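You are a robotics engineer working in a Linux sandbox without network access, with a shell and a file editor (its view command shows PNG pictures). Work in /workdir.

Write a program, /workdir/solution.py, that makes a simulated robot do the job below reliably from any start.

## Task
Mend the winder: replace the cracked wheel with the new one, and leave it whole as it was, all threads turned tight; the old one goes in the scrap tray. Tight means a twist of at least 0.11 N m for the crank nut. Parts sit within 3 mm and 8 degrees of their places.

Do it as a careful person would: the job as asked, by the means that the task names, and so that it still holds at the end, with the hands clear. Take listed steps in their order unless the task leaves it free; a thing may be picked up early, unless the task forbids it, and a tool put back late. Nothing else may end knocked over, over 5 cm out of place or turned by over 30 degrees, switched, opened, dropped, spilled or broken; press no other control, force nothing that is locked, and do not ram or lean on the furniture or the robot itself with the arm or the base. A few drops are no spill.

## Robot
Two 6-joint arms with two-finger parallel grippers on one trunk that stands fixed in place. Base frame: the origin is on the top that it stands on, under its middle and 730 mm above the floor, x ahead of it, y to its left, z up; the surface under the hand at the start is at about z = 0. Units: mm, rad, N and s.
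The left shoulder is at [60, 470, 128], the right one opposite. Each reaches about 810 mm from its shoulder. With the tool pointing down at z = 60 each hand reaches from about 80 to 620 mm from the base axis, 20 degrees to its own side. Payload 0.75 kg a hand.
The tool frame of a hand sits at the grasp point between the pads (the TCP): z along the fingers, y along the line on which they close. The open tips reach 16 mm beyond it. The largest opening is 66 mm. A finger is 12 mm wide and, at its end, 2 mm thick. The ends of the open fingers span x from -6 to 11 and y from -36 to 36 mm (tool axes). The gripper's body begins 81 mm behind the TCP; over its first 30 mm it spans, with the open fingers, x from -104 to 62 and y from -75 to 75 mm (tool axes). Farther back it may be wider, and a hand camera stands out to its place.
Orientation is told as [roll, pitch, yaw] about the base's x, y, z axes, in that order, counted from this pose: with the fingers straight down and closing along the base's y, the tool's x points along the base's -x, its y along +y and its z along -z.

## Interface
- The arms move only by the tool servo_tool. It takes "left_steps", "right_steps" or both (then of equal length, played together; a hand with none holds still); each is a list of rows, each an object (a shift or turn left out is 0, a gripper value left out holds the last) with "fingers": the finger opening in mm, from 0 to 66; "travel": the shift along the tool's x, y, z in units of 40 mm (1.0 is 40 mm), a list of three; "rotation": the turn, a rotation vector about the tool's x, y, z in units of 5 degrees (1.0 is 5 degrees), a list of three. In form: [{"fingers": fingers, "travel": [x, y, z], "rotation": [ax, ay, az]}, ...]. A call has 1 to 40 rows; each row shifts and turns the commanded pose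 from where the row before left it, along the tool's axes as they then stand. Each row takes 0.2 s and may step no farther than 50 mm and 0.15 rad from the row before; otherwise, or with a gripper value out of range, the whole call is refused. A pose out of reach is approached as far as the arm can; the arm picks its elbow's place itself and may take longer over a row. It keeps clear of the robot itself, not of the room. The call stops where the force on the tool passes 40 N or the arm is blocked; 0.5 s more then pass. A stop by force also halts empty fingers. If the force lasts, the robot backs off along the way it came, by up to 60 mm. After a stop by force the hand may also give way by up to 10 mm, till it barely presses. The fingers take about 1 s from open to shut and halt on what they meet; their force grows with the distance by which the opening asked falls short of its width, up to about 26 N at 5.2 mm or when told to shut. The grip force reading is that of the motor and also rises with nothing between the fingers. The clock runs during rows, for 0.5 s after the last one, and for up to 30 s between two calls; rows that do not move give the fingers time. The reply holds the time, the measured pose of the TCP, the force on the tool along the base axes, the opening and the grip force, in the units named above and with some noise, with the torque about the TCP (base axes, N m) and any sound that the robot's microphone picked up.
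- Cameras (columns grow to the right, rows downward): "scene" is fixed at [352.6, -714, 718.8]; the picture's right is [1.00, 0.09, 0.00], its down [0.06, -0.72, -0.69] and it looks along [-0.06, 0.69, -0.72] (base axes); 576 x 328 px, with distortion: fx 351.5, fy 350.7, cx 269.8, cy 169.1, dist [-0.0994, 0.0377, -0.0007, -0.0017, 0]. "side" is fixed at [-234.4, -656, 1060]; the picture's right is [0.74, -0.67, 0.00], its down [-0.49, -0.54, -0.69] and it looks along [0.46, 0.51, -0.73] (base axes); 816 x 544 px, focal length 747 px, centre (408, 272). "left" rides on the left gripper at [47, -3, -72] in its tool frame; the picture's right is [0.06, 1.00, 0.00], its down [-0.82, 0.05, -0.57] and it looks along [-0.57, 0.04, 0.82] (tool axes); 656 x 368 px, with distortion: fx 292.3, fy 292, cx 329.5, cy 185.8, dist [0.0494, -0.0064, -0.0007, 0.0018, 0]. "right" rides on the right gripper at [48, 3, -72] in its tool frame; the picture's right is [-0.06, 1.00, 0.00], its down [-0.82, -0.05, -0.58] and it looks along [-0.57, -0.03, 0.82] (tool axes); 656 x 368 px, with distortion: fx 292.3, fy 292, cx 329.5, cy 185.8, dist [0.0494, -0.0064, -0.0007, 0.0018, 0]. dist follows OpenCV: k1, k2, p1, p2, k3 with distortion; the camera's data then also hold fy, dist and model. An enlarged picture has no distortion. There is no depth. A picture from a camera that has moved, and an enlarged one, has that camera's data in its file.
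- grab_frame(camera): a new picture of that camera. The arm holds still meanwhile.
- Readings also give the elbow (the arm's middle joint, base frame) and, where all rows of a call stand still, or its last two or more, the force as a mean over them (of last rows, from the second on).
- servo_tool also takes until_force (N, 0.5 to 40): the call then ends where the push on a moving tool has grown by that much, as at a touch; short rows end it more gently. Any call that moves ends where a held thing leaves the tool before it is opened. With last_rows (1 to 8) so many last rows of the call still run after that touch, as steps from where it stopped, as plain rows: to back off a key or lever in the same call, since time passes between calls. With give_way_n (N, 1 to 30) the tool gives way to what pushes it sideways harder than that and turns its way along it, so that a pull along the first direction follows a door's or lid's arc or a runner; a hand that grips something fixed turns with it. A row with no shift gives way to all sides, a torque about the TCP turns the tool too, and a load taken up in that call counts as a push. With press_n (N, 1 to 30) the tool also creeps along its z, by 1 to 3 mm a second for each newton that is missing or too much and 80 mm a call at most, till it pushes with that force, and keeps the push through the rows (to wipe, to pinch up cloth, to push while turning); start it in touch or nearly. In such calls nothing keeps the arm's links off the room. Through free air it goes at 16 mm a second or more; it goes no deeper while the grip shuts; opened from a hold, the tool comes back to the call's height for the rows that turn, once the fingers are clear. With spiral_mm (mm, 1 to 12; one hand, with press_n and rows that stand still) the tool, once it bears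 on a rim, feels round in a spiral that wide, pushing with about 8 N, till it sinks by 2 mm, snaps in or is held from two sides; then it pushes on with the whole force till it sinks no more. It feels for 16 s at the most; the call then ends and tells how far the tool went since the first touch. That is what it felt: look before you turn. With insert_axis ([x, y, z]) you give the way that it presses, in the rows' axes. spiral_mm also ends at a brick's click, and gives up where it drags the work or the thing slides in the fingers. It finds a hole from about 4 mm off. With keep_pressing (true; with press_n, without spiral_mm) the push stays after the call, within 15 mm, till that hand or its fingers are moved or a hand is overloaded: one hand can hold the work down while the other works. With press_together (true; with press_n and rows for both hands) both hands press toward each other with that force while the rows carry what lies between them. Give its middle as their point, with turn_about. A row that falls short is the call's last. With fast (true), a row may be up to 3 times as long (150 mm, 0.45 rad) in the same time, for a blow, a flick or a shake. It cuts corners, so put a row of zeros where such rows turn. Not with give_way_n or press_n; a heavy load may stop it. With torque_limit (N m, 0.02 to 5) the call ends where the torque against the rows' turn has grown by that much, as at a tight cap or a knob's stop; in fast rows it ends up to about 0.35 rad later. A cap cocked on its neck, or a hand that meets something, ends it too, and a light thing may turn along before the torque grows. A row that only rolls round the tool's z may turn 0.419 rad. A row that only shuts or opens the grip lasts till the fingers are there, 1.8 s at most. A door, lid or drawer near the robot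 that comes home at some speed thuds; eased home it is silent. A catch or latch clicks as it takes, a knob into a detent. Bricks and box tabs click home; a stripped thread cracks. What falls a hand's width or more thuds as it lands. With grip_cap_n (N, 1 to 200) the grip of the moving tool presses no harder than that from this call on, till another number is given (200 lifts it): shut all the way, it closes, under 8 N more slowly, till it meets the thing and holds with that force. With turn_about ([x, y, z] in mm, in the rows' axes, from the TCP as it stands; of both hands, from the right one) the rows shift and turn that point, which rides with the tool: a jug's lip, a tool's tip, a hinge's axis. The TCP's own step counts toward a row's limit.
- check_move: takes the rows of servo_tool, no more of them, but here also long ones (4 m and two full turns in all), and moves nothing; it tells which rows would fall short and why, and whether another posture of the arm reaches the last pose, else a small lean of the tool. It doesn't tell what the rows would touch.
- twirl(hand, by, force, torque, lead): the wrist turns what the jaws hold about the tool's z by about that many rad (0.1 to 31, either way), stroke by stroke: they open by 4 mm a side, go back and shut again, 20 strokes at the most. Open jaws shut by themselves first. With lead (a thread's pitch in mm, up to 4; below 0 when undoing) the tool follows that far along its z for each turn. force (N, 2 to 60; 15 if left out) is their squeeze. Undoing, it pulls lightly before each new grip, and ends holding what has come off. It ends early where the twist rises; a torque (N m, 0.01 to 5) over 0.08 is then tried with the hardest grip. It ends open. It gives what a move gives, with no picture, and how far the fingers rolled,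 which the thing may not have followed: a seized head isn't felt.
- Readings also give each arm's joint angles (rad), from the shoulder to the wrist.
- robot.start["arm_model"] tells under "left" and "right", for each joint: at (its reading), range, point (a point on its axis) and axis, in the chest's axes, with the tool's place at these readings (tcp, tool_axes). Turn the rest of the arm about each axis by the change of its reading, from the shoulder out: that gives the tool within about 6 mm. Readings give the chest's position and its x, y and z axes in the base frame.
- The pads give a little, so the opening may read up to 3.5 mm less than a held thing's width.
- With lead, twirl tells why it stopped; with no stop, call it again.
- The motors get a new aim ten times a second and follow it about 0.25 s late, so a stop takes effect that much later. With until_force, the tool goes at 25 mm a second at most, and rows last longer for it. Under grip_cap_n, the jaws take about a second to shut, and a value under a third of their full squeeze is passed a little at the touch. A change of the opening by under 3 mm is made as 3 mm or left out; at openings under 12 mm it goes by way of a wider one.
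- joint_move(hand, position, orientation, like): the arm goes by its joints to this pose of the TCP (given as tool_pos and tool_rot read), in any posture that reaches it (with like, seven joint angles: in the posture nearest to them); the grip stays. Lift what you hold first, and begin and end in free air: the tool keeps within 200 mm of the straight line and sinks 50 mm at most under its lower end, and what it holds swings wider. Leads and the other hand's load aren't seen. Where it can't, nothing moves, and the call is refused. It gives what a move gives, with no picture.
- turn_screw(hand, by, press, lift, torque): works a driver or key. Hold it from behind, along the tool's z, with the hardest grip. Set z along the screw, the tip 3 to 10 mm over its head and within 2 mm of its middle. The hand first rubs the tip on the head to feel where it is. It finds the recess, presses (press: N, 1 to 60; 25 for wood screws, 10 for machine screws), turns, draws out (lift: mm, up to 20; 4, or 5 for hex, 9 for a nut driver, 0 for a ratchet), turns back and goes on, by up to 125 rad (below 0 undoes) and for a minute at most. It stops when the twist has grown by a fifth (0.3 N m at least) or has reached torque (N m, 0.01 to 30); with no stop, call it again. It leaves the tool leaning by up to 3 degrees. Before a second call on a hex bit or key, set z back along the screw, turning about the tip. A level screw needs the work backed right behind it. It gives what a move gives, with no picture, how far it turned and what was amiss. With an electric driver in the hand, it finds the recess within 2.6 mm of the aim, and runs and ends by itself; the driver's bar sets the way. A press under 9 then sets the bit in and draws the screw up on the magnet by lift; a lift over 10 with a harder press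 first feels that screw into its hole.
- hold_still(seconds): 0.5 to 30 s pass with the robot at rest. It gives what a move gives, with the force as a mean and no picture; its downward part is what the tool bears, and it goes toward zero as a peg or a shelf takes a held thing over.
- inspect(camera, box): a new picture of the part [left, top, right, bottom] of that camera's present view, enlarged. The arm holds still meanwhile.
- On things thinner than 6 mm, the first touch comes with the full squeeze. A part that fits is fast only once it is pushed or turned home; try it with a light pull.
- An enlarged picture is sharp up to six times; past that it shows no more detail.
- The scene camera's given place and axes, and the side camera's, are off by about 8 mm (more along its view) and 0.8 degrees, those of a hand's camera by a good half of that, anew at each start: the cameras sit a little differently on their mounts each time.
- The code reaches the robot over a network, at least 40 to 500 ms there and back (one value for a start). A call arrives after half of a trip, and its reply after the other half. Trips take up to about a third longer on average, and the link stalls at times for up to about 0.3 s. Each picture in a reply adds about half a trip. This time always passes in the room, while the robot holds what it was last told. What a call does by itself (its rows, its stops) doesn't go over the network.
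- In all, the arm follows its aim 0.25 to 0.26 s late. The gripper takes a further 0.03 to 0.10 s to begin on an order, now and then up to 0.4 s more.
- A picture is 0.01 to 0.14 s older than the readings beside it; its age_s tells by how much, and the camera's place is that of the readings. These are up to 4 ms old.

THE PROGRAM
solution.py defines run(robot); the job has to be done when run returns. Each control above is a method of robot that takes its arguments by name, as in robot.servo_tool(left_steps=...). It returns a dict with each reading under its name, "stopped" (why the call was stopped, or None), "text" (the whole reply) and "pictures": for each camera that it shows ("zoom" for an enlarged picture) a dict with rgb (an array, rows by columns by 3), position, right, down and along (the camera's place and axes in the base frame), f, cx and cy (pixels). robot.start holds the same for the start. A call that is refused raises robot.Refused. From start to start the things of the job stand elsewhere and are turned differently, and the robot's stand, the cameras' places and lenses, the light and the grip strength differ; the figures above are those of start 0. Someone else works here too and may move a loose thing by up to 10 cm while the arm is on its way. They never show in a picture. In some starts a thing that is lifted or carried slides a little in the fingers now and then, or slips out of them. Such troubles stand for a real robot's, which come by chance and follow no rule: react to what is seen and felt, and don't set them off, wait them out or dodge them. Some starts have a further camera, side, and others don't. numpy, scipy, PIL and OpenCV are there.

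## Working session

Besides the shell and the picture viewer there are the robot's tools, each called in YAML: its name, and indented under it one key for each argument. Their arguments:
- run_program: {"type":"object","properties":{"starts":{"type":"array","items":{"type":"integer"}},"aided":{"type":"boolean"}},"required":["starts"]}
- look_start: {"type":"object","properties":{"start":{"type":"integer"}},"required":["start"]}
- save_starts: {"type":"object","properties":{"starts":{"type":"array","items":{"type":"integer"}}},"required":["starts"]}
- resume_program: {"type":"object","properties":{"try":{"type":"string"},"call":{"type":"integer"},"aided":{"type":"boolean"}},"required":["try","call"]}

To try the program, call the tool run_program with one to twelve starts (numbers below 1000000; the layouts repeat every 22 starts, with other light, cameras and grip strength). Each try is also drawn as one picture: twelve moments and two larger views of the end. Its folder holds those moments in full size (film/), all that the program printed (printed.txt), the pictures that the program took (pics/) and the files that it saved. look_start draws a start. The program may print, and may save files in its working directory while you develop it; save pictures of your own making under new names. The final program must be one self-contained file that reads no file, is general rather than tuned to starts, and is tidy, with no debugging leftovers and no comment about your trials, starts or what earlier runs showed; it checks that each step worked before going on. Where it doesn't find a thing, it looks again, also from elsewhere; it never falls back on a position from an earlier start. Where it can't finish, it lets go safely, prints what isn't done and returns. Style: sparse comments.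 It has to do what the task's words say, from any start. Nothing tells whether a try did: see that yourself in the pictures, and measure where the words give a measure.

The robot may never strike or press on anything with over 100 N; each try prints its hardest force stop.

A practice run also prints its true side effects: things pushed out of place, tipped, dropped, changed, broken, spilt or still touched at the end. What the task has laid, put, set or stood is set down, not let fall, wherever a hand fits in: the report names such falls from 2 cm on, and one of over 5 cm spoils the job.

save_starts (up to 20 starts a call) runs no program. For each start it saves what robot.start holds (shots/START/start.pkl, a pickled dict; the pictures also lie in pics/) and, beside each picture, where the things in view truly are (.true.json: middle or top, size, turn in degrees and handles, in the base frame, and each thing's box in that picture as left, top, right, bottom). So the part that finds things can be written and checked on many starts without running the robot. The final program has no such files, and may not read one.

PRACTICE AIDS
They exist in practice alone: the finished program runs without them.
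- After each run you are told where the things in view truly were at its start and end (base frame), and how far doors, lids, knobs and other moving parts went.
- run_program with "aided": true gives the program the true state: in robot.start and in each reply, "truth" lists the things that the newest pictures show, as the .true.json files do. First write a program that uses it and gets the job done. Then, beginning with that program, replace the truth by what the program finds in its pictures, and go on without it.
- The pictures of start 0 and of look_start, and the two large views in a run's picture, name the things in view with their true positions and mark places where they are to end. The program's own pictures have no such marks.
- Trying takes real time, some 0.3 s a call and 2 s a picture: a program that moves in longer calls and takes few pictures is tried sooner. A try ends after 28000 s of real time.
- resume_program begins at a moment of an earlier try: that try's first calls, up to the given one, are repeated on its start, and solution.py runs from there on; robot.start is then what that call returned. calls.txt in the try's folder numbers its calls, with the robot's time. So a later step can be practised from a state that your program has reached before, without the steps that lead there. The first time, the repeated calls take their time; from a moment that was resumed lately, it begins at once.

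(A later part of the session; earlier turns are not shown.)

```bash
cd /workdir && cat src/c_vision.py
```

```text
# ---------------------------------------------------------------- vision

def tone(rgb):
    level = np.log(rgb + 8)
    return np.stack([level[..., 0] - level[..., 1], level[..., 2] - level[..., 1], level.mean(-1)], -1)


class View:
    def __init__(self, picture):
        self.rgb = cv2.GaussianBlur(picture["rgb"].astype(np.float32), (0, 0), 0.7)
        self.size = np.array(self.rgb.shape[1::-1])
        axes = np.array([picture["right"], picture["down"], picture["along"]]).T
        self.told = pose(picture["position"], Rotation.from_matrix(axes).as_matrix())
        self.focal = np.array([picture["f"], picture.get("fy", picture["f"])])
        self.centre = np.array([picture["cx"], picture["cy"]]) - 0.5
        self.dist = np.array(picture.get("dist", np.zeros(5)), float)
        self.clear = np.ones(self.rgb.shape[:2], np.float32)
        self.tones = tone(cv2.GaussianBlur(self.rgb, (0, 0), 0.8))
        self.tones[..., 2] -= np.percentile(self.tones[..., 2], 92)

    def project(self, points):
        n = points[..., :2] / np.maximum(points[..., 2:], 1e-3)
        if self.dist.any():
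            k1, k2, p1, p2 = self.dist[:4]
            x, y = n[..., 0], n[..., 1]
            r = np.minimum(x * x + y * y, 3)
            gain = 1 + k1 * r + k2 * r * r
            n = np.stack([x * gain + 2 * p1 * x * y + p2 * (r + 2 * x * x),
                          y * gain + p1 * (r + 2 * y * y) + 2 * p2 * x * y], -1)
        return n * self.focal + self.centre

    def rays(self, pixels):
        rays = np.c_[(pixels - self.centre) / self.focal, np.ones(len(pixels))]
        for _ in range(5 if self.dist.any() else 0):
            rays[:, :2] += (pixels - self.project(rays)) / self.focal
        return rays

    def hide(self, corners):
        points = np.vstack([np.linspace(a, b, 8) for a, b in zip(corners, np.roll(corners, -1, 0))])
        cover = np.zeros(self.clear.shape, np.uint8)
        cv2.fillPoly(cover, [np.clip(self.project(points), -9999, 9999).round().astype(np.int32)], 1)
        self.clear *= 1 - cv2.dilate(cover, np.ones((11, 11)))

    def hide_fingers(self, mount, gap):
        for sign in (1, -1):
            self.hide(apply(inv(mount), (FINGER_OUTLINE + [0, gap / 2, 0]) * [1, sign, 1]))

    def from_above(self, at, half_size, step):
        """The tones on the x-y plane of `at` (camera frame), and where that plane is seen."""
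        line = np.arange(-round(half_size / step), round(half_size / step) + 1) * step
        points = apply(at, np.stack([*np.meshgrid(line, line), np.zeros((len(line),) * 2)], -1))
        pixels = np.clip(self.project(points), -99, 9999)
        return sample(self.tones, pixels), sample(self.clear, pixels) * (points[..., 2] > 10), line


def sample(image, pixels):
    pixels = pixels.astype(np.float32)
    return cv2.remap(image, pixels[..., 0], pixels[..., 1], cv2.INTER_LINEAR)


def likeness(tones, colour):
    """How well the hue matches, from 0 to 1."""
    hue = np.array(PALETTE[colour][:2], np.float32)
    size = np.linalg.norm(hue)
    if size < 0.1:
        return np.exp(-np.square(tones[..., :2] / 0.16).sum(-1) / 2)
    along = tones[..., :2] @ hue / size
    across = tones[..., 0] * hue[1] / size - tones[..., 1] * hue[0] / size
    return np.clip(along / size * 3 - 1, 0, 1) * np.exp(-np.square(across / (0.06 + 0.16 * size)) / 2)


def cast(scene, rays):
    """Depth and colour of what each ray meets; a scene is a list of (model, pose in the camera)."""
    depth, colour = np.full(len(rays), np.inf), np.full(len(rays), COLOUR["table"])
    for model, T in scene:
        for at, half, is_round, paint in model.solids:
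            M = inv(T @ at)
            eye, d = M[:3, 3], rays @ M[:3, :3].T
            d[np.abs(d) < 1e-9] = 1e-9
            a, b = (-half - eye) / d, (half - eye) / d
            enter, leave = np.minimum(a, b).max(1), np.maximum(a, b).min(1)
            if is_round:
                A, B = np.square(d[:, :2]).sum(1), d[:, :2] @ eye[:2]
                root = np.sqrt(np.maximum(B * B - A * (eye[:2] @ eye[:2] - half[0] ** 2), 0))
                enter, leave = np.maximum(enter, (-B - root) / A), np.minimum(leave, (root - B) / A)
            hit = (enter < leave) & (enter > 0) & (enter < depth)
            depth[hit], colour[hit] = enter[hit], paint
    return depth, colour


def surface(scene, points):
    """The height of what lies uppermost at each (x, y); here the scene's poses are in the base frame."""
    far = 1e6
    to_eye = inv(pose((0, 0, far), DOWN))
    rays = apply(to_eye, np.c_[points, np.zeros(len(points))]) / far
    return np.maximum(far - cast([(model, to_eye @ T) for model, T in scene], rays)[0], 0)


class Relief:
    """A map of the heights round a place, with thin things left out."""

    def __init__(self, scene, centre):
        line = np.arange(-250, 251, 2.5)
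        self.corner = centre + line[0]
        heights = surface(scene, centre + grid(line, line)).reshape(len(line), -1).astype(np.float32)
        self.heights = cv2.erode(heights, np.ones((3, 3)))

    def under(self, points):
        cell = np.clip((points[..., :2] - self.corner) / 2.5 + 0.5, 0, len(self.heights) - 1).astype(int)
        return self.heights[cell[..., 1], cell[..., 0]]

    def lay(self, points, places):
        """Poses that just touch the ground, given (x, y, yaw, tip about x, tip about y) of the points' middle."""
        poses = np.tile(EYE, (len(places), 1, 1))
        poses[:, :3, :3] = Rotation.from_euler("zxy", places[:, 2:]).as_matrix()
        poses[:, :2, 3] = places[:, :2] - poses[:, :2, :3] @ points.mean(0)
        points = points @ poses[:, :3, :3].transpose(0, 2, 1) + poses[:, None, :3, 3]
        poses[:, 2, 3] = (self.under(points) - points[..., 2]).max(1)
        return poses

    def ways_to_lie(self, stance, place):
        """Level; and where there is a step in the ground, also as given and propped up on that step."""
        T = self.lay(stance.skin[0], place[None])[0]
        sole = apply(T, stance.sole)[:, :2]
        offsets = sole - sole.mean(0)
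        near = self.under(np.vstack([sole, sole + 10 * unit(offsets)])).reshape(2, -1)
        poses = [flat(*T[:2, 3], z, heading(T)) for z in {near[0].max(), near.min()}]
        if np.ptp(near) > 1:
            uphill = unit((near - near.mean()).sum(0) @ offsets)
            tips = np.arcsin(min(1.25 * np.ptp(near) / np.ptp(offsets @ uphill), 0.8)) * uphill[::-1] * [1, -1]
            poses += [T, self.lay(stance.skin[0], np.r_[place[:3], tips][None])[0]]
        return poses


def visible_edges(view, model, T, others):
    rows = model.edges(inv(T)[:3, 3])
    points, outward = apply(T, rows[:, :3]), rows[:, 3:6] @ T[:3, :3].T
    pixels = view.project(points)
    tangent = unit(view.project(points + 0.1 * rows[:, 6:9] @ T[:3, :3].T) - pixels)
    normal = tangent[:, ::-1] * [1, -1]
    normal *= np.sign(((view.project(points + 0.1 * outward) - pixels) * normal).sum(1))[:, None]
    keep = (points[:, 2] > 20) & (pixels > 5).all(1) & (pixels < view.size - 6).all(1)
    upward = np.cross(rows[:, 3:6], rows[:, 6:9]) @ T[:3, :3].T
    keep &= (rows[:, 11] * (outward * points).sum(1) * (upward * points).sum(1) >= 0) & (rows[:, 12] > 0)
    pixels = np.clip(pixels, 0, view.size)
    keep &= sample(view.clear, pixels[None])[0] > 0.5
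    scene = [(model, T), *others]
    probe = max(3, 1.0 * view.focal[0] / np.median(points[:, 2]))
    inner_depth, _ = cast(scene, view.rays(pixels - probe * normal))
    outer_depth, behind = cast(scene, view.rays(pixels + probe * normal))
    keep &= np.minimum(inner_depth, outer_depth) > points[:, 2] * (1 - 4 * probe / view.focal[0]) - 3
    step = TONES[np.where(rows[:, 10] < 0, behind, rows[:, 10]).astype(int)] - TONES[rows[:, 9].astype(int)]
    contrast = step * [1, 1, 0.12]
    strength = (contrast * step).sum(1)
    shiny = rows[:, 9] == rows[:, 10]
    keep &= shiny | (strength > 0.015)
    return rows[keep], pixels[keep], normal[keep], contrast[keep] / (strength[keep, None] + 1e-9)


def seek_edges(view, pixels, normal, contrast, reach):
    """How far along each normal the expected step in tone (any step, if none is given) lies."""
    offsets = np.arange(-reach - 3, reach + 3.01, 0.5)
    line = pixels[:, None] + offsets[None, :, None] * normal[:, None]
    sideways = (normal[:, ::-1] * [1, -1])[:, None]
    profile = sum(sample(view.rgb, line + k * sideways) for k in (-1.2, 0, 1.2)) / 3
    tones = tone(profile)
    step = (tones[:, 9:-3] + tones[:, 10:-2] - tones[:, 2:-10] - tones[:, 3:-9]) / 2
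    rise = np.where(contrast.any(1, keepdims=True), (step * contrast[:, None]).sum(-1),
                    np.linalg.norm(step * [2.5, 2.5, 2], axis=-1))
    offsets = offsets[6:-6]
    peak = np.zeros(rise.shape, bool)
    peak[:, 1:-1] = (rise[:, 1:-1] >= rise[:, :-2]) & (rise[:, 1:-1] >= rise[:, 2:])
    score = peak * np.minimum(rise, 1) * (1 - 0.5 * (offsets / reach) ** 2)
    i, j = np.arange(len(pixels)), score.argmax(1)
    ramp = profile[i[:, None], j[:, None] + np.arange(13)]
    first = ramp[:, :2].mean(1, keepdims=True)
    change = ramp[:, -2:].mean(1, keepdims=True) - first
    part = np.clip(((ramp - first) * change).sum(-1) / (np.square(change).sum(-1) + 1e-6), 0, 1)
    return offsets[j] + np.clip((0.5 - part).sum(1) / 2, -1.5, 1.5), (score[i, j] > 0) & (rise[i, j] > 0.25)


@dataclass
class Fit:
    pose: np.ndarray
    cov: np.ndarray
    count: int = 0
    share: float = 0.0


def fit_edges(view, model, expected, cov, others=(), start=None, reach=5):
    """The model's pose in the camera that best suits both its edges and what was expected."""
    T = expected if start is None else start
    reach = max(reach * view.focal[0] / np.linalg.norm(T[:3, 3]), 8)
    prior = np.linalg.inv(cov)
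    nudges = [(twist(axis * h), h) for axis, h in zip(np.eye(6), [1e-2] * 3 + [1e-4] * 3)]
    for span in [r for r in (40, 28, 20, 12, 8, 5) if r <= reach] + [3.5, 3]:
        rows, pixels, normal, contrast = visible_edges(view, model, T, others)
        if len(rows) < 12:
            return Fit(expected, cov)
        offset, found = seek_edges(view, pixels, normal, contrast, span)
        goal = pixels + offset[:, None] * normal

        def misses(at):
            return ((goal - view.project(apply(at, rows[:, :3]))) * normal).sum(1)

        for i in range(4):
            miss = misses(T)
            slope = np.stack([(miss - misses(T @ nudge)) / h for nudge, h in nudges], 1)
            scale = max(span / (2 + i), 0.8)
            weight = found * rows[:, 12] / (1 + (miss / scale) ** 2) ** 2 / (1.5 * scale) ** 2
            information = slope.T @ (slope * weight[:, None]) + prior
            T = T @ twist(np.linalg.solve(information, slope.T @ (weight * miss) - prior @ between(expected, T)))
    good = found & (np.abs(miss) < 1.3 + view.focal[0] / 1500)
    return Fit(T, np.linalg.inv(information), int(good.sum()), float(np.average(good, weights=rows[:, 12])))


def best_fit(view, model, expected, cov, others, reach, starts=()):
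    """Fit from the expected pose; unless that is plainly right, from other starts as well."""
    fits = []
    for start in [*starts, expected] + [expected @ flat(*xy) for xy in ring(0.8 * reach, 5)[0]]:
        fits.append(fit_edges(view, model, expected, cov, others, start, reach))
        if fits[-1].share > 0.85:
            break
    return max(fits, key=lambda fit: fit.count * fit.share)


def match_patterns(views, patterns, centre, half_size, yaws, step=2.5, count=3):
    """The best places (x, y, yaw) for flat patterns of tone, seen in (view, camera pose) pairs."""
    scores = 0
    for view, camera in views:
        for height, size, feature, shape in patterns:
            tones, seen, line = view.from_above(inv(camera) @ flat(*centre, height), half_size + size, step)
            image = (feature(tones) * seen).astype(np.float32)
            n = round(size / step)
            x, y = np.meshgrid(*[np.arange(-n, n + 1) * step] * 2)
            layers = []
            for yaw in yaws:
                kernel = shape(x * np.cos(yaw) + y * np.sin(yaw), y * np.cos(yaw) - x * np.sin(yaw)).astype(np.float32)
                kernel /= np.where(kernel < 0, max(-kernel[kernel < 0].sum(), 1), kernel[kernel > 0].sum())
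                layers.append(cv2.filter2D(image, -1, kernel))
            middle, m = len(line) // 2, int(half_size / step)
            scores = scores + np.array(layers)[:, middle - m:middle + m + 1, middle - m:middle + m + 1]
    line = np.arange(-m, m + 1) * step
    places = []
    for _ in range(count):
        k, i, j = np.unravel_index(scores.argmax(), scores.shape)
        places.append((scores[k, i, j], centre[0] + line[j], centre[1] + line[i], yaws[k]))
        scores[:, max(i - 8, 0):i + 9, max(j - 8, 0):j + 9] = -9
    return places


def colour_gains(view, scene):
    """For each pixel and colour: how much better that colour explains it than what is known to stand there."""
    pixels = grid(*[np.arange(1, n, 3) for n in view.size])
    known = cast(scene, view.rays(pixels))[1].astype(np.uint8).reshape(len(np.unique(pixels[:, 1])), -1)
    known = cv2.resize(known, tuple(view.size), interpolation=cv2.INTER_NEAREST)
    like = [likeness(view.tones, colour) for colour in PALETTE]
    depth, explained = np.linalg.norm(view.tones[..., :2], axis=-1), 0.35
    for i in np.unique(known[view.clear > 0]):
        no_deeper = np.clip(2 - 5 * (depth - np.percentile(depth[(known == i) & (view.clear > 0)], 65)), 0, 1)
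        explained = np.maximum(explained, cv2.dilate(np.uint8(known == i), np.ones((5, 5))) * like[i] * no_deeper)
    return [((each - explained) * view.clear).astype(np.float32) for each in like]


def colour_score(view, gains, skin, poses):
    """How much of the picture a part with this skin would explain in each of the poses (camera frame)."""
    points, normals, colours = skin
    R = poses[:, :3, :3].transpose(0, 2, 1)
    seen = points @ R + poses[:, None, :3, 3]
    area = np.maximum(-(normals @ R * unit(seen)).sum(-1), 0) / np.square(seen).sum(-1)
    pixels = np.clip(view.project(seen), -9, 9999)
    return sum((area[:, colours == c] * sample(gains[c], pixels[:, colours == c])).sum(1)
               for c in np.unique(colours)) / len(points) * 4


def search(score, centre, span, step):
    """The best score and the numbers that give it, found by an ever narrower random search."""
    random = np.random.default_rng(0)
    crowd = centre + random.uniform(-1, 1, (3000, len(span))) * span
    for scale in np.geomspace(1, 0.12, 10):
        best = crowd[np.argsort(-score(crowd))[:40]]
        crowd = np.vstack([best, np.repeat(best, 10, 0) + random.normal(size=(400, len(span))) * step * scale])
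    return score(best[:1])[0], best[0]


def dark_outline(view, model, expected):
    """The pose, shifted from the expected one, in which the model's edges best part the dark from the light."""
    rows, _, normal, _ = visible_edges(view, model, expected, ())
    level = np.clip(view.tones[..., 2], -1.6, -0.4)

    def score(shifts):
        pixels = np.clip(view.project(apply(expected, rows[:, :3] + shifts[:, None])), 8, view.size - 9)
        return (sample(level, pixels + 5 * normal) - sample(level, pixels - 5 * normal)).mean(1)

    return expected @ flat(*search(score, np.zeros(3), [21, 15, 28], [3, 2, 4])[1])


def disc(inner, outer, gap=3):
    return lambda x, y: 1.0 * (np.hypot(x, y) < inner) - (abs(np.hypot(x, y) - (inner + gap + outer) / 2)
                                                         < (outer - inner - gap) / 2)


def slab(half_width, y0, y1, border):
    def shape(x, y):
        beyond = np.maximum(abs(x) - half_width, np.maximum(y0 - y, y - y1))
        return 1.0 * (beyond < 0) - ((beyond > 3) & (beyond < border))
    return shape


def rim(inner, outer):
    return lambda x, y: 1.0 * (abs(np.hypot(x, y) - (inner + outer) / 2) < (outer - inner) / 2) - (
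        abs(np.hypot(x, y) - inner + 8) < 5)


def hue_of(*colours):
    return lambda tones: np.max([likeness(tones, colour) for colour in colours], 0)


def blueness(tones):
    return likeness(tones, "blue") - np.maximum(hue_of("board", "plate")(tones), brightness(tones)) / 2


def off_board(tones):
    return -likeness(tones, "board")


def darkness(tones):
    return np.clip(-tones[..., 2], 0, 1.5)


def brightness(tones):
    return likeness(tones, "white") * np.clip(1 + tones[..., 2], 0, 1)


def whiteness(tones):
    return brightness(tones) - 2 * likeness(tones, "yellow")


def zoom_box(lens, points, margin=14):
    pixels = lens.project(points)
    low, high = pixels.min(0) - margin, pixels.max(0) + margin
    half = np.maximum((high - low) / 2, [90, 50])
    half = np.minimum(np.maximum(half, half[::-1] * [1.2, 0.56]), lens.size / 2)
    middle = np.clip((low + high) / 2, half, lens.size - half)
    return np.r_[middle - half, middle + half].round()


def boss_yaw(view, wheel):
    """How far the square boss is turned in the wheel's frame (camera pose), and how clear that is."""
    step = 0.15
    tones, seen, line = view.from_above(wheel @ flat(z=37.7), 14, step)
    image = cv2.GaussianBlur(tones[..., 2], (0, 0), 1.2)
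    gx, gy = cv2.Scharr(image, -1, 1, 0) * seen, cv2.Scharr(image, -1, 0, 1) * seen
    yaws = np.radians(np.arange(0, 360))
    out = np.c_[np.cos(yaws), np.sin(yaws)]
    sides = []
    for half in np.arange(8, 10.1, 0.25):
        points = half * out[:, None] + np.linspace(-7, 7, 29)[None, :, None] * (out[:, ::-1] * [-1, 1])[:, None]
        pixels = (points - line[0]) / step
        sides.append(np.abs(np.median(sample(gx, pixels) * out[:, :1] + sample(gy, pixels) * out[:, 1:], 1)))
    score = np.sqrt(np.max(sides, 0)).reshape(4, 90).sum(0)
    score = score + np.roll(score, 1) + np.roll(score, -1)
    return wrap(yaws[score.argmax()], np.pi / 2), score.max() / (np.median(score) + 1e-9)


def mirrored(wheel):
    """The other pose (camera frame) in which a wheel's rim looks the same."""
    near = 51.1 * unit(inv(wheel)[:2, 3])
    axis = unit(unit(apply(wheel, [[*near, 12], [*-near, 12]])).sum(0))
    return pose(R=turn(np.pi * axis)) @ wheel


def is_reversed(view, nut):
    """Whether the nut (camera pose) shows a collar where its top should be, or a smooth face for its underside."""
    eye = unit(inv(nut)[:3, 3] - [0, 0, 7])
    radii, roughness = np.arange(5.6, 11, 0.1), []
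    spokes = ring(1, 90)[0][:, None] * radii[:, None]
    for z in (11, 14) if eye[2] > 0 else (0, 3):
        pixels = view.project(apply(nut, np.dstack([spokes, np.full(spokes.shape[:2], z)])))
        clear = sample(view.clear, pixels).min(1) > 0.5
        if abs(eye[2]) < 0.4 or clear.mean() < 0.5:
            return False
        level = cv2.blur(np.log(sample(view.rgb, pixels)[clear, :, :2] + 8).mean(-1), (1, 5))
        roughness.append(np.percentile(np.sqrt(np.polyfit(radii, level.T, 2, full=True)[1] / len(radii)), 70))
    say('roughness', np.round(roughness, 3) * 1e3, eye)  # dev
    return (min(roughness) > 0.021) == (eye[2] > 0)
```

```bash
cd /workdir && cat src/d_arm.py src/e_world.py
```

```text
# ---------------------------------------------------------------- arms

JOINTS = [0, 1, 3, 4, 5, 6]
TOOL_LENGTH = 200
CLOSE_REACH, EASY_REACH, FULL_REACH = 210, 560, 606
TRUNK_SLOPE = 0.27
HAND_CORNERS = np.array([(0, -75, -96), (0, 75, -96), (-104, 0, -96)])
LEAST_STEP = 0.0012
# Calibration of an arm: joint offsets, sag of the joints, shift of the base, pose of the camera's mount.
CALIBRATION_SPREAD = np.r_[[0.015] * 3, [0.04] * 3, [0.008] * 6, [3.0] * 3, [0.3] * 3, [0.007] * 3]


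def tool_pose(position, yaw, lean=(0, 0)):
    """The tool pointing down; `lean` is how far its back end tips toward x and y."""
    return pose(position, turn([-lean[1], lean[0], 0]) @ turn([0, 0, yaw]) @ DOWN)


def on_grid(T):
    """The robot keeps its commanded place to a tenth of a millimetre."""
    return pose(T[:3, 3].round(1), T[:3, :3])


class Arm:
    def __init__(self, robot, name):
        self.robot, self.name = robot, name
        start = robot.start
        model = start["arm_model"][name]
        chest = pose(start["chest position"], np.array(start["chest axes"]).T)
        self.home = np.array(model["at"])[JOINTS]
        self.limits = np.array(model["range"])[JOINTS]
        self.pivots = apply(chest, np.array(model["point"])[JOINTS])
        self.axes = unit(np.array(model["axis"])[JOINTS] @ chest[:3, :3].T)
        self.home_tool = chest @ pose(model["tcp"], Rotation.from_matrix(np.array(model["tool_axes"]).T).as_matrix())
        self.shoulder = self.pivots[1]
        self.side = np.sign(self.shoulder[1])
        self.calibration = np.zeros(len(CALIBRATION_SPREAD))
        # A joint trails its command by an offset, plus or minus its play.
        self.lag = np.array([[0, -0.016, -0.013, 0, 0, 0], [0.005, 0.0125, 0.0055, 0.0045, 0.005, 0.006]]).T
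        self.lag_cov = np.tile(np.diag([0.004, 0.0015]) ** 2, (6, 1, 1))
        self.held, self.grip, self.held_width = None, EYE, 0
        self.read(start)
        self.lens = View(start["pictures"][name])
        self.mount = inv(self.told) @ self.lens.told
        self.lose_command()

    def chain(self, q):
        """The tool's pose as the robot would read it, and its Jacobian."""
        T, axes, pivots = EYE, [], []
        for axis, pivot, angle in zip(self.axes, self.pivots, q - self.home):
            axes.append(T[:3, :3] @ axis)
            pivots.append(apply(T, pivot))
            R = turn(axis * angle)
            T = T @ pose(pivot - R @ pivot, R)
        T = T @ self.home_tool
        return T, np.vstack([np.cross(axes, T[:3, 3] - np.array(pivots)).T, np.array(axes).T])

    def tool(self, q=None, calibration=None):
        """The tool's true pose."""
        q = self.q if q is None else q
        c = self.calibration if calibration is None else calibration
        return pose(c[12:15]) @ self.chain(q + c[:6] + c[6:12] * self.chain(q)[1][2] / 300)[0]

    def camera_mount(self, calibration=None):
        return twist((self.calibration if calibration is None else calibration)[15:]) @ self.mount

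    def camera(self, calibration=None):
        return self.tool(calibration=calibration) @ self.camera_mount(calibration)

    def solve(self, goal, q, forward):
        scale = np.r_[1, 1, 1, 200, 200, 200]
        for _ in range(40):
            T = forward(q)
            error = np.r_[goal[:3, 3] - T[:3, 3], axis_angle(goal[:3, :3] @ T[:3, :3].T)] * scale
            if np.abs(error).max() < 0.02:
                break
            slope = self.chain(q)[1] * scale[:, None]
            step = np.linalg.solve(slope.T @ slope + 4 * np.eye(6), slope.T @ error)
            q = np.clip(q + step * min(1, 0.3 / np.abs(step).max()), *self.limits.T)
        return q, np.abs(error).max()

    def read(self, reply):
        self.reply = reply
        told = pose(reply[self.name + "_tool_pos"],
                    Rotation.from_euler("xyz", reply[self.name + "_tool_rot"]).as_matrix() @ DOWN)
        self.told = told
        self.q = self.solve(told, np.array(reply[self.name + "_joint angles"])[JOINTS], lambda q: self.chain(q)[0])[0]
        self.gap = reply[self.name + "_finger_gap"]

    def at_ease(self):
        """The command that just holds the arm where it is."""
        return self.chain(self.q + self.lag[:, 0])[0]

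    def lose_command(self):
        """After a call that was cut short, the commanded pose can only be guessed."""
        self.command = self.at_ease()
        self.lag_cov[:, 0, 0] += self.lag[:, 1] ** 2
        self.in_step = False

    def regain_command(self):
        if self.in_step:
            return
        self.command = on_grid(self.at_ease())
        angles = Rotation.from_matrix(self.command[:3, :3] @ DOWN).as_euler("xyz")
        self.read(self.robot.joint_move(hand=self.name, position=self.command[:3, 3].tolist(),
                                        orientation=angles.tolist(), like=self.reply[self.name + "_joint angles"]))
        self.lag[:, 0] = [0, -0.016, -0.013, 0, 0, 0]
        self.lag_cov[:, 0, 0] = 0.004 ** 2
        self.in_step = True

    def servo(self, rows):
        reply = self.robot.servo_tool(**{self.name + "_steps": rows})
        self.read(reply)
        cut_short = bool(reply["stopped"]) or "out of reach" in reply["text"]
        if cut_short:
            self.lose_command()
        if self.held and not self.holds():
            raise Trouble(f"the {self.held.name} slipped out of the fingers")
        if cut_short:
            raise Trouble(f"the {self.name} arm was stopped: {reply['stopped'] or 'out of reach'}")

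    def holds(self):
        return bool(self.held) and self.gap > self.held_width - 8 and "left the tool" not in str(self.reply["stopped"])

    def push(self):
        """How hard the hand is being pushed up."""
        return self.reply[self.name + "_force"][2]

    def twist_felt(self):
        """The torque against a clockwise roll, the wrist's friction included."""
        return -np.dot(self.reply[self.name + "_torque"], self.told[:3, 2])

    def row(self, step):
        self.command = on_grid(self.command @ twist(step))
        return {"travel": (step[:3] / 40).tolist(), "rotation": (np.degrees(step[3:]) / 5).tolist()}

    def rows_to(self, target):
        origin, change = self.command, between(self.command, target)
        count = int(max(np.linalg.norm(change[:3]) / 48, np.linalg.norm(change[3:]) / 0.145)) + 1
        return [self.row(between(self.command, on_grid(origin @ twist(change * (i + 1) / count))))
                for i in range(count)]

    def follow(self, path, learn=True, urge=0):
        """Take the joints along the path, leading each one by its lag."""
        rows, mark, way = [], self.q.copy(), np.zeros(6)
        for q in path:
            moved = np.abs(q - mark) > LEAST_STEP
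            way[moved], mark[moved] = np.sign(q - mark)[moved], q[moved]
            rows += self.rows_to(self.chain(q + self.lag[:, 0] + way * (self.lag[:, 1] + urge))[0])
        rows.append({})
        before = self.q
        for i in range(0, len(rows), 40):
            self.servo(rows[i:i + 40])
        self.lag_cov[:, 0, 0] += 0.0007 ** 2 + (0.004 * np.linalg.norm((self.q - before)[:3])) ** 2
        for j in np.nonzero(learn * (way * (self.q - before) > 0.002))[0]:
            h = np.array([1, way[j]])
            gain = self.lag_cov[j] @ h / (h @ self.lag_cov[j] @ h + 0.003 ** 2)
            self.lag[j] += gain * np.clip((path[-1] - self.q + way * urge)[j], -0.015, 0.015)
            self.lag_cov[j] -= np.outer(gain, h @ self.lag_cov[j])

    def unpack(self, T):
        """Position, yaw and lean, with the yaw in the range that this wrist covers."""
        back = -T[:3, 2]
        lean = unit(back[:2]) * np.arccos(np.clip(back[2], -1, 1))
        yaw = heading(pose(R=turn([lean[1], -lean[0], 0]) @ T[:3, :3] @ DOWN))
        middle = self.bearing(T)
        return np.r_[T[:3, 3], middle + wrap(yaw - middle), lean]

    def bearing(self, T):
        """The tool's yaw at this place when the wrist is not rolled."""
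        return np.arctan2(*(T[1::-1, 3] - self.shoulder[1::-1]))

    def way(self, start, goal, pace):
        here, there = self.unpack(start), self.unpack(goal)
        change = there - here
        count = int(max(np.linalg.norm(change[:3]) / pace, np.linalg.norm(change[3:]) / 0.11)) + 1
        return [tool_pose(p[:3], p[3], p[4:]) for p in np.linspace(here, there, count + 1)[1:]]

    def path(self, goals, pace):
        q, path = self.q, []
        for start, goal in zip([self.tool(), *goals], goals):
            for T in self.way(start, goal, pace):
                q, error = self.solve(T, q, self.tool)
                if error > 3:
                    raise Trouble(f"the {self.name} hand cannot reach {T[:3, 3].round()}")
                path.append(q)
        return path

    def glide(self, *goals, pace=20, learn=True):
        self.regain_command()
        self.follow(self.path(goals, pace), learn)

    def trim(self, error, point):
        """The joint steps that undo a small error; the sticky shoulder stays if the wrist can make up for it."""
        slope = self.chain(self.q)[1]
        slope[:3] += np.cross(slope[3:].T, self.tool()[:3, :3] @ point).T
        scale = np.r_[1, 1, 1, 20, 20, 20]
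        step = np.linalg.lstsq(slope * scale[:, None] * [1, 0, 1, 1, 1, 1], error * scale, rcond=1e-9)[0]
        return step if np.linalg.norm((error - slope @ step)[3:]) < 0.018 else np.linalg.solve(slope, error)

    def settle(self, goal, across=0.8, upright=1.5, point=(0, 0, 12)):
        """Move until a point of the tool is within these distances of where the goal puts it."""
        self.regain_command()
        stuck = np.zeros(6)
        for tries_left in range(8, -1, -1):
            here, before = self.tool(), self.q
            error = np.r_[apply(goal, point) - apply(here, point), axis_angle(goal[:3, :3] @ here[:3, :3].T)]
            aligned = np.linalg.norm(error[3:]) < 0.03
            slack = 0 if tries_left else 3
            if aligned and np.hypot(*error[:2]) < across + slack and abs(error[2]) < upright + slack:
                say('settled in', 8 - tries_left, error[:3].round(1), (error[3:] * 1e3).round())  # dev
                return
            if error[2] < -3 and self.push() > 10 and tries_left < 8:
                raise Trouble(f"the {self.name} hand meets something")
            if not aligned or np.linalg.norm(error[:3]) > 7:
                self.glide(goal, pace=8)
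                continue
            step = self.trim(error, point)
            stuck *= stuck * step > 0
            self.follow([before + step], urge=0.003 * np.abs(stuck))
            stuck = (stuck + np.sign(step)) * (np.abs(step) > LEAST_STEP) * (np.abs(self.q - before) < 0.0015)
        raise Trouble(f"the {self.name} hand does not get to its place")

    def eased(self, T):
        """The pose, moved off the trunk and leaned toward the shoulder as far as is needed to reach it."""
        T = flat(x=self.crowding(T)) @ T
        point = self.unpack(T)
        toward = unit(self.shoulder[:2] - point[:2])
        while self.stretch(T) > EASY_REACH + 15 and np.linalg.norm(point[4:]) < 0.9:
            point[4:] += 0.02 * toward
            T = tool_pose(point[:3], point[3], point[4:])
        return T

    def stretch(self, T):
        return np.linalg.norm(apply(T, [0, 0, -TOOL_LENGTH]) - self.shoulder)

    def crowding(self, T):
        """How far the wrist lies behind the line that keeps the arm off the trunk."""
        x, y, _ = apply(T, [0, 0, -TOOL_LENGTH]) - self.shoulder
        return max(-TRUNK_SLOPE * y * self.side - x, 0)

    def wrist(self, T):
        """The wrist's roll in this pose, and the sine of its downward bend."""
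        x, y, z = unit(apply(T, [0, 0, -TOOL_LENGTH]) - self.shoulder)
        forearm = turn([0, 0, np.arctan2(y, x)]) @ turn([0, np.arccos(min(self.stretch(T) / FULL_REACH, 1))
                                                         - np.arcsin(z), 0])
        hinge = np.cross(forearm[:, 0], T[:3, 2])
        rough = self.unpack(T)[3] - self.bearing(T)
        return rough + wrap(np.arctan2(-hinge @ T[:3, 0], hinge @ T[:3, 1]) - rough), hinge @ forearm[:, 1]

    def strain(self, T):
        """Zero where the arm takes this pose with ease."""
        roll, bend = self.wrist(T)
        off_shoulder = np.linalg.norm(apply(T, HAND_CORNERS) - self.shoulder, axis=1).min()
        return (max(self.stretch(T) - EASY_REACH, CLOSE_REACH - self.stretch(T), 0) + 2 * self.crowding(T)
                + 200 * max(abs(roll) - 2.85, 0) + 300 * max(0.35 - bend, 0) + max(150 - off_shoulder, 0))

    def fingers(self, opening):
        """The lead on the joints is taken back first, or the arm would creep on."""
        self.servo(self.rows_to(self.at_ease()) + [{"fingers": float(opening)}, {}])

    def rolled(self):
        """How far the wrist is turned from its middle, anticlockwise as seen from above."""
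        return self.q[5] * np.sign(-self.axes[5] @ self.home_tool[:3, 2])

    def roll(self, angle, rise=0.0, opening=None):
        self.regain_command()
        count = int(abs(angle) / 0.41) + 1
        rises = np.diff(np.linspace(0, rise, count + 1).round(1))
        rows = [self.row(-np.array([0, 0, up, 0, 0, angle / count])) for up in rises]
        self.servo(([{"fingers": opening}] if opening else []) + rows + [{}])

    def picture(self, box=None):
        if box is None:
            reply = self.robot.grab_frame(camera=self.name)
        else:
            reply = self.robot.inspect(camera=self.name, box=[int(v) for v in box])
        if self.name + "_tool_pos" in reply:
            self.read(reply)
        view = View(reply["pictures"][self.name if box is None else "zoom"])
        view.hide_fingers(self.camera_mount(), self.gap)
        return view

    def close_up(self, points):
        return self.picture(zoom_box(self.lens, apply(inv(self.camera()), points)))

    def fit_fingers(self):
        view = self.picture((120, 50, 540, 286))
        view.clear[:] = 1
        model, expected = finger_model(self.gap), inv(view.told) @ self.told
        fit = fit_edges(view, model, expected, spread(6, 8, 0.006, 0.009), (), dark_outline(view, model, expected), 2)
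        report('mount', fit)  # dev
        return fit

    def find_mount(self):
        """Measure where the camera sits on the hand, by the outline of the fingers against a light ground."""
        fits = [self.fit_fingers()]
        for shift in ((-15, 50 * self.side, 0), (-15, -90 * self.side, 0)):
            if fits[-1].share < 0.85:
                self.glide(self.eased(flat(*shift) @ self.tool()))
                fits.append(self.fit_fingers())
        best = max(fits, key=lambda fit: fit.count)
        if best.share < 0.65:
            raise Trouble(f"the {self.name} camera does not make out its fingers")
        self.mount = inv(best.pose)


# ---------------------------------------------------------------- what is known

ANY_TURN = np.radians(np.arange(-180, 180, 15))
LEANS = np.array([-0.45, -0.3, -0.15, 0, 0.15, 0.3, 0.45])
STEEP_LEANS = np.array([-0.75, -0.6, 0.6])
RIGHTING_LEAN = 0.9


class Thing:
    """`patterns`, turned by `yaws`, find it in a wide view."""

    def __init__(self, name, model, patterns=(), yaws=(0.0,)):
        self.name, self.model, self.patterns, self.yaws = name, model, patterns, yaws
        self.pose = None

    def corners(self):
        return apply(self.pose, self.model.corners())


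class Stance:
    """A way for a part to lie. It is gripped over `width`, with its point `pinch` at the tool's point `bite`."""

    def __init__(self, model, width, pinch, bite=(2, 0, 16), frame=EYE):
        self.model, self.width, self.pinch, self.bite, self.frame = model, width, pinch, np.array(bite), frame
        self.skin = model.skin()
        at, _, is_round, _ = model.solids[0]
        self.is_round = is_round and tilt(at) < 0.1
        points = grid(*[np.arange(-80, 81, 5.0)] * 2)
        self.sole = np.c_[points, np.zeros(len(points))][surface([(model, EYE)], points) > 0]


def toppled(model, width, pinch, yaw, tip, height):
    """The stance of a part that is turned by `yaw` and then tipped toward +y, with `pinch` over the origin."""
    frame = pose((0, 0, height), turn([-tip, 0, 0]) @ turn([0, 0, yaw])) @ inv(pose(pinch))
    return Stance(model.moved(frame), width, (0, 0, height), (4.5, 0, 12.5), frame)


class Part(Thing):
    """A thing that is carried. Its first stance is the upright one; if it swivels in the grip, it hangs by `droop`."""

    def __init__(self, name, seat, stances, patterns=(), droop=0):
        super().__init__(name, None, patterns)
        self.seat, self.stances, self.droop = seat, stances, droop
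        self.span = 15 + np.ptp(stances[0].sole) / 2
        self.lie(0)

    def lie(self, index):
        self.toppled, self.stance = index, self.stances[index]
        self.model, self.width, self.sole = self.stance.model, self.stance.width, self.stance.sole

    def hold(self, yaw, lean=0.0):
        """The tool's pose in the part's frame; it leans about the line on which the fingers close."""
        return flat(*self.stance.pinch, yaw) @ pose(R=DOWN @ turn([0, lean, 0])) @ pose(-self.stance.bite)

    def holds(self, leans=LEANS):
        yaws = ANY_TURN if self.stance.is_round else [QUARTER, -QUARTER]
        return [self.hold(*each) for each in grid(yaws, leans)]

    def steep_holds(self):
        """For places that are hard to reach; the grip is higher, to keep the tips' corners off the ground."""
        return [raised(hold, max(5 - self.stance.pinch[2], 0)) for hold in self.holds(STEEP_LEANS)]

    def righting_holds(self):
        """The hand leans far toward the toppled part's top, and so has room to turn it back by a quarter."""
        return [self.hold(yaw - QUARTER, -RIGHTING_LEAN) for yaw in (ANY_TURN if self.stance.is_round else [0])]

    def tip_back(self, hold):
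        """Take the next stance; gives its frame in that of the last one."""
        upright = hold @ inv(self.hold(-QUARTER, -RIGHTING_LEAN)) @ self.stance.frame
        self.lie(1 if self.stance.is_round else 0)
        return upright @ inv(self.stance.frame)


def make_nut():
    return Part("nut", THREAD_END, [Stance(nut_model(), 26, (0, 0, 3.5), (0, 0, 16)),
                                    toppled(nut_model(True, True), 26, (0, 0, 7.5), 0, QUARTER, 12.8),
                                    toppled(nut_model(False, True), 26, (0, 0, 7.5), 0, np.pi, 6.5)])


def make_crank():
    m = crank_model()
    on_side = [toppled(m, 17, (0, HANDLE, 34), yaw, 1.76, 11.1) for yaw in (QUARTER, -QUARTER)]
    on_end = toppled(m, 32, (0, 4, 7), 0, 1.62, 56)
    return Part("crank", CRANK_SEAT, [Stance(m, 32, (0, 8, 2)), *on_side, on_end], droop=52)


def make_wheel(name, colour, patterns):
    return Part(name, WHEEL_SEAT, [Stance(wheel_model(colour), 40, (0, 0, 15.5))], patterns)


class World:
    """A Kalman filter over the poses of the things and the calibration of the arms."""

    def __init__(self, arms, things):
        self.arms, self.things = arms, things
        sizes = [len(CALIBRATION_SPREAD)] * len(arms) + [6] * len(things)
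        self.slot = {item: slice(end - size, end) for item, size, end in zip(arms + things, sizes, np.cumsum(sizes))}
        self.cov = np.zeros((sum(sizes), sum(sizes)))
        self.last_posture = {arm: arm.q for arm in arms}
        for arm in arms:
            self.loosen(arm, np.diag(CALIBRATION_SPREAD ** 2))

    def loosen(self, item, cov):
        slot = self.slot[item]
        self.cov[slot, slot][:len(cov), :len(cov)] += cov

    def put(self, thing, T, cov):
        thing.pose = T
        self.cov[self.slot[thing], :] = self.cov[:, self.slot[thing]] = 0
        self.loosen(thing, cov)

    def placed(self, without=None):
        return [(thing.model, thing.pose) for thing in self.things if thing.pose is not None and thing is not without]

    def scene(self, arm, without=None):
        to_camera = inv(arm.camera())
        held = [] if arm.held in (None, without) else [(arm.held.model, arm.tool() @ arm.grip)]
        return [(model, to_camera @ T) for model, T in self.placed(without) + held]

    def room(self, points, without=None):
        return np.min([model.distance(apply(inv(T), points)) for model, T in self.placed(without)], 0)

    def resting(self, thing, x, y, yaw):
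        """The pose in which a part would lie here: on the lowest plane over what is under it."""
        points = apply(flat(x, y, 0, yaw), thing.sole)[:, :2]
        middle = points.mean(0)
        a, b, c = linprog([0, 0, 1], -np.c_[points - middle, np.ones(len(points))],
                          -surface(self.placed(thing), points), bounds=[(-0.6, 0.6)] * 2 + [(0, None)]).x
        return pose((x, y, c + np.dot([a, b], [x, y] - middle)), turn(np.arctan([b, -a, 0])) @ turn([0, 0, yaw]))

    def expect(self, arm, thing):
        """The thing's pose in the camera, and how that changes with the filter's state."""
        moved = np.linalg.norm(arm.q - self.last_posture[arm])
        self.last_posture[arm] = arm.q
        self.loosen(arm, np.eye(6) * (0.003 * min(moved, 0.7)) ** 2)
        expected = inv(arm.camera()) @ thing.pose
        slope = np.zeros((6, len(self.cov)))
        slope[:, self.slot[thing]] = np.eye(6)
        for i, nudge in enumerate(np.diag(CALIBRATION_SPREAD * 1e-3)):
            nudged = inv(arm.camera(arm.calibration + nudge)) @ thing.pose
            slope[:, self.slot[arm].start + i] = between(expected, nudged) / nudge[i]
        return expected, slope, slope @ self.cov @ slope.T + spread(0.1, 0.1, 0.0005, 0.0005)

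    def correct(self, arm, thing, fit):
        for last in (False, True):
            expected, slope, cov = self.expect(arm, thing)
            gain = self.cov @ slope.T @ np.linalg.inv(cov)
            change = gain @ between(expected, fit.pose)
            for each in self.arms:
                each.calibration = each.calibration + change[self.slot[each]]
            for each in self.things:
                if each.pose is not None:
                    each.pose = each.pose @ twist(change[self.slot[each]])
            if last:
                self.cov -= gain @ (cov - fit.cov) @ gain.T

    def observe(self, arm, view, thing, reach=5, least=0.55, places=(), fewest=20):
        """Fit the thing in the picture, and learn from a good fit."""
        expected, _, cov = self.expect(arm, thing)
        starts = [inv(arm.camera()) @ place for place in places]
        fit = best_fit(view, thing.model, expected, cov, self.scene(arm, thing), reach, starts)
        report(thing.name, fit)  # dev
        if fit.share < least or fit.count < fewest:
            return False
        self.correct(arm, thing, fit)
        say('   ', thing.name, p6(thing.pose), '| tool', p6(arm.tool()))  # dev
        return True

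    def observe_held(self, arm, view, cov, reach, least=0.55):
        expected = inv(arm.camera_mount()) @ arm.grip
        fit = best_fit(view, arm.held.model, expected, cov, self.scene(arm, arm.held), reach)
        report('held ' + arm.held.name, fit)  # dev
        if fit.share < least or fit.count < 20:
            return False
        arm.grip = arm.camera_mount() @ fit.pose
        say('    grip', p6(inv(arm.grip)))  # dev
        return True
```

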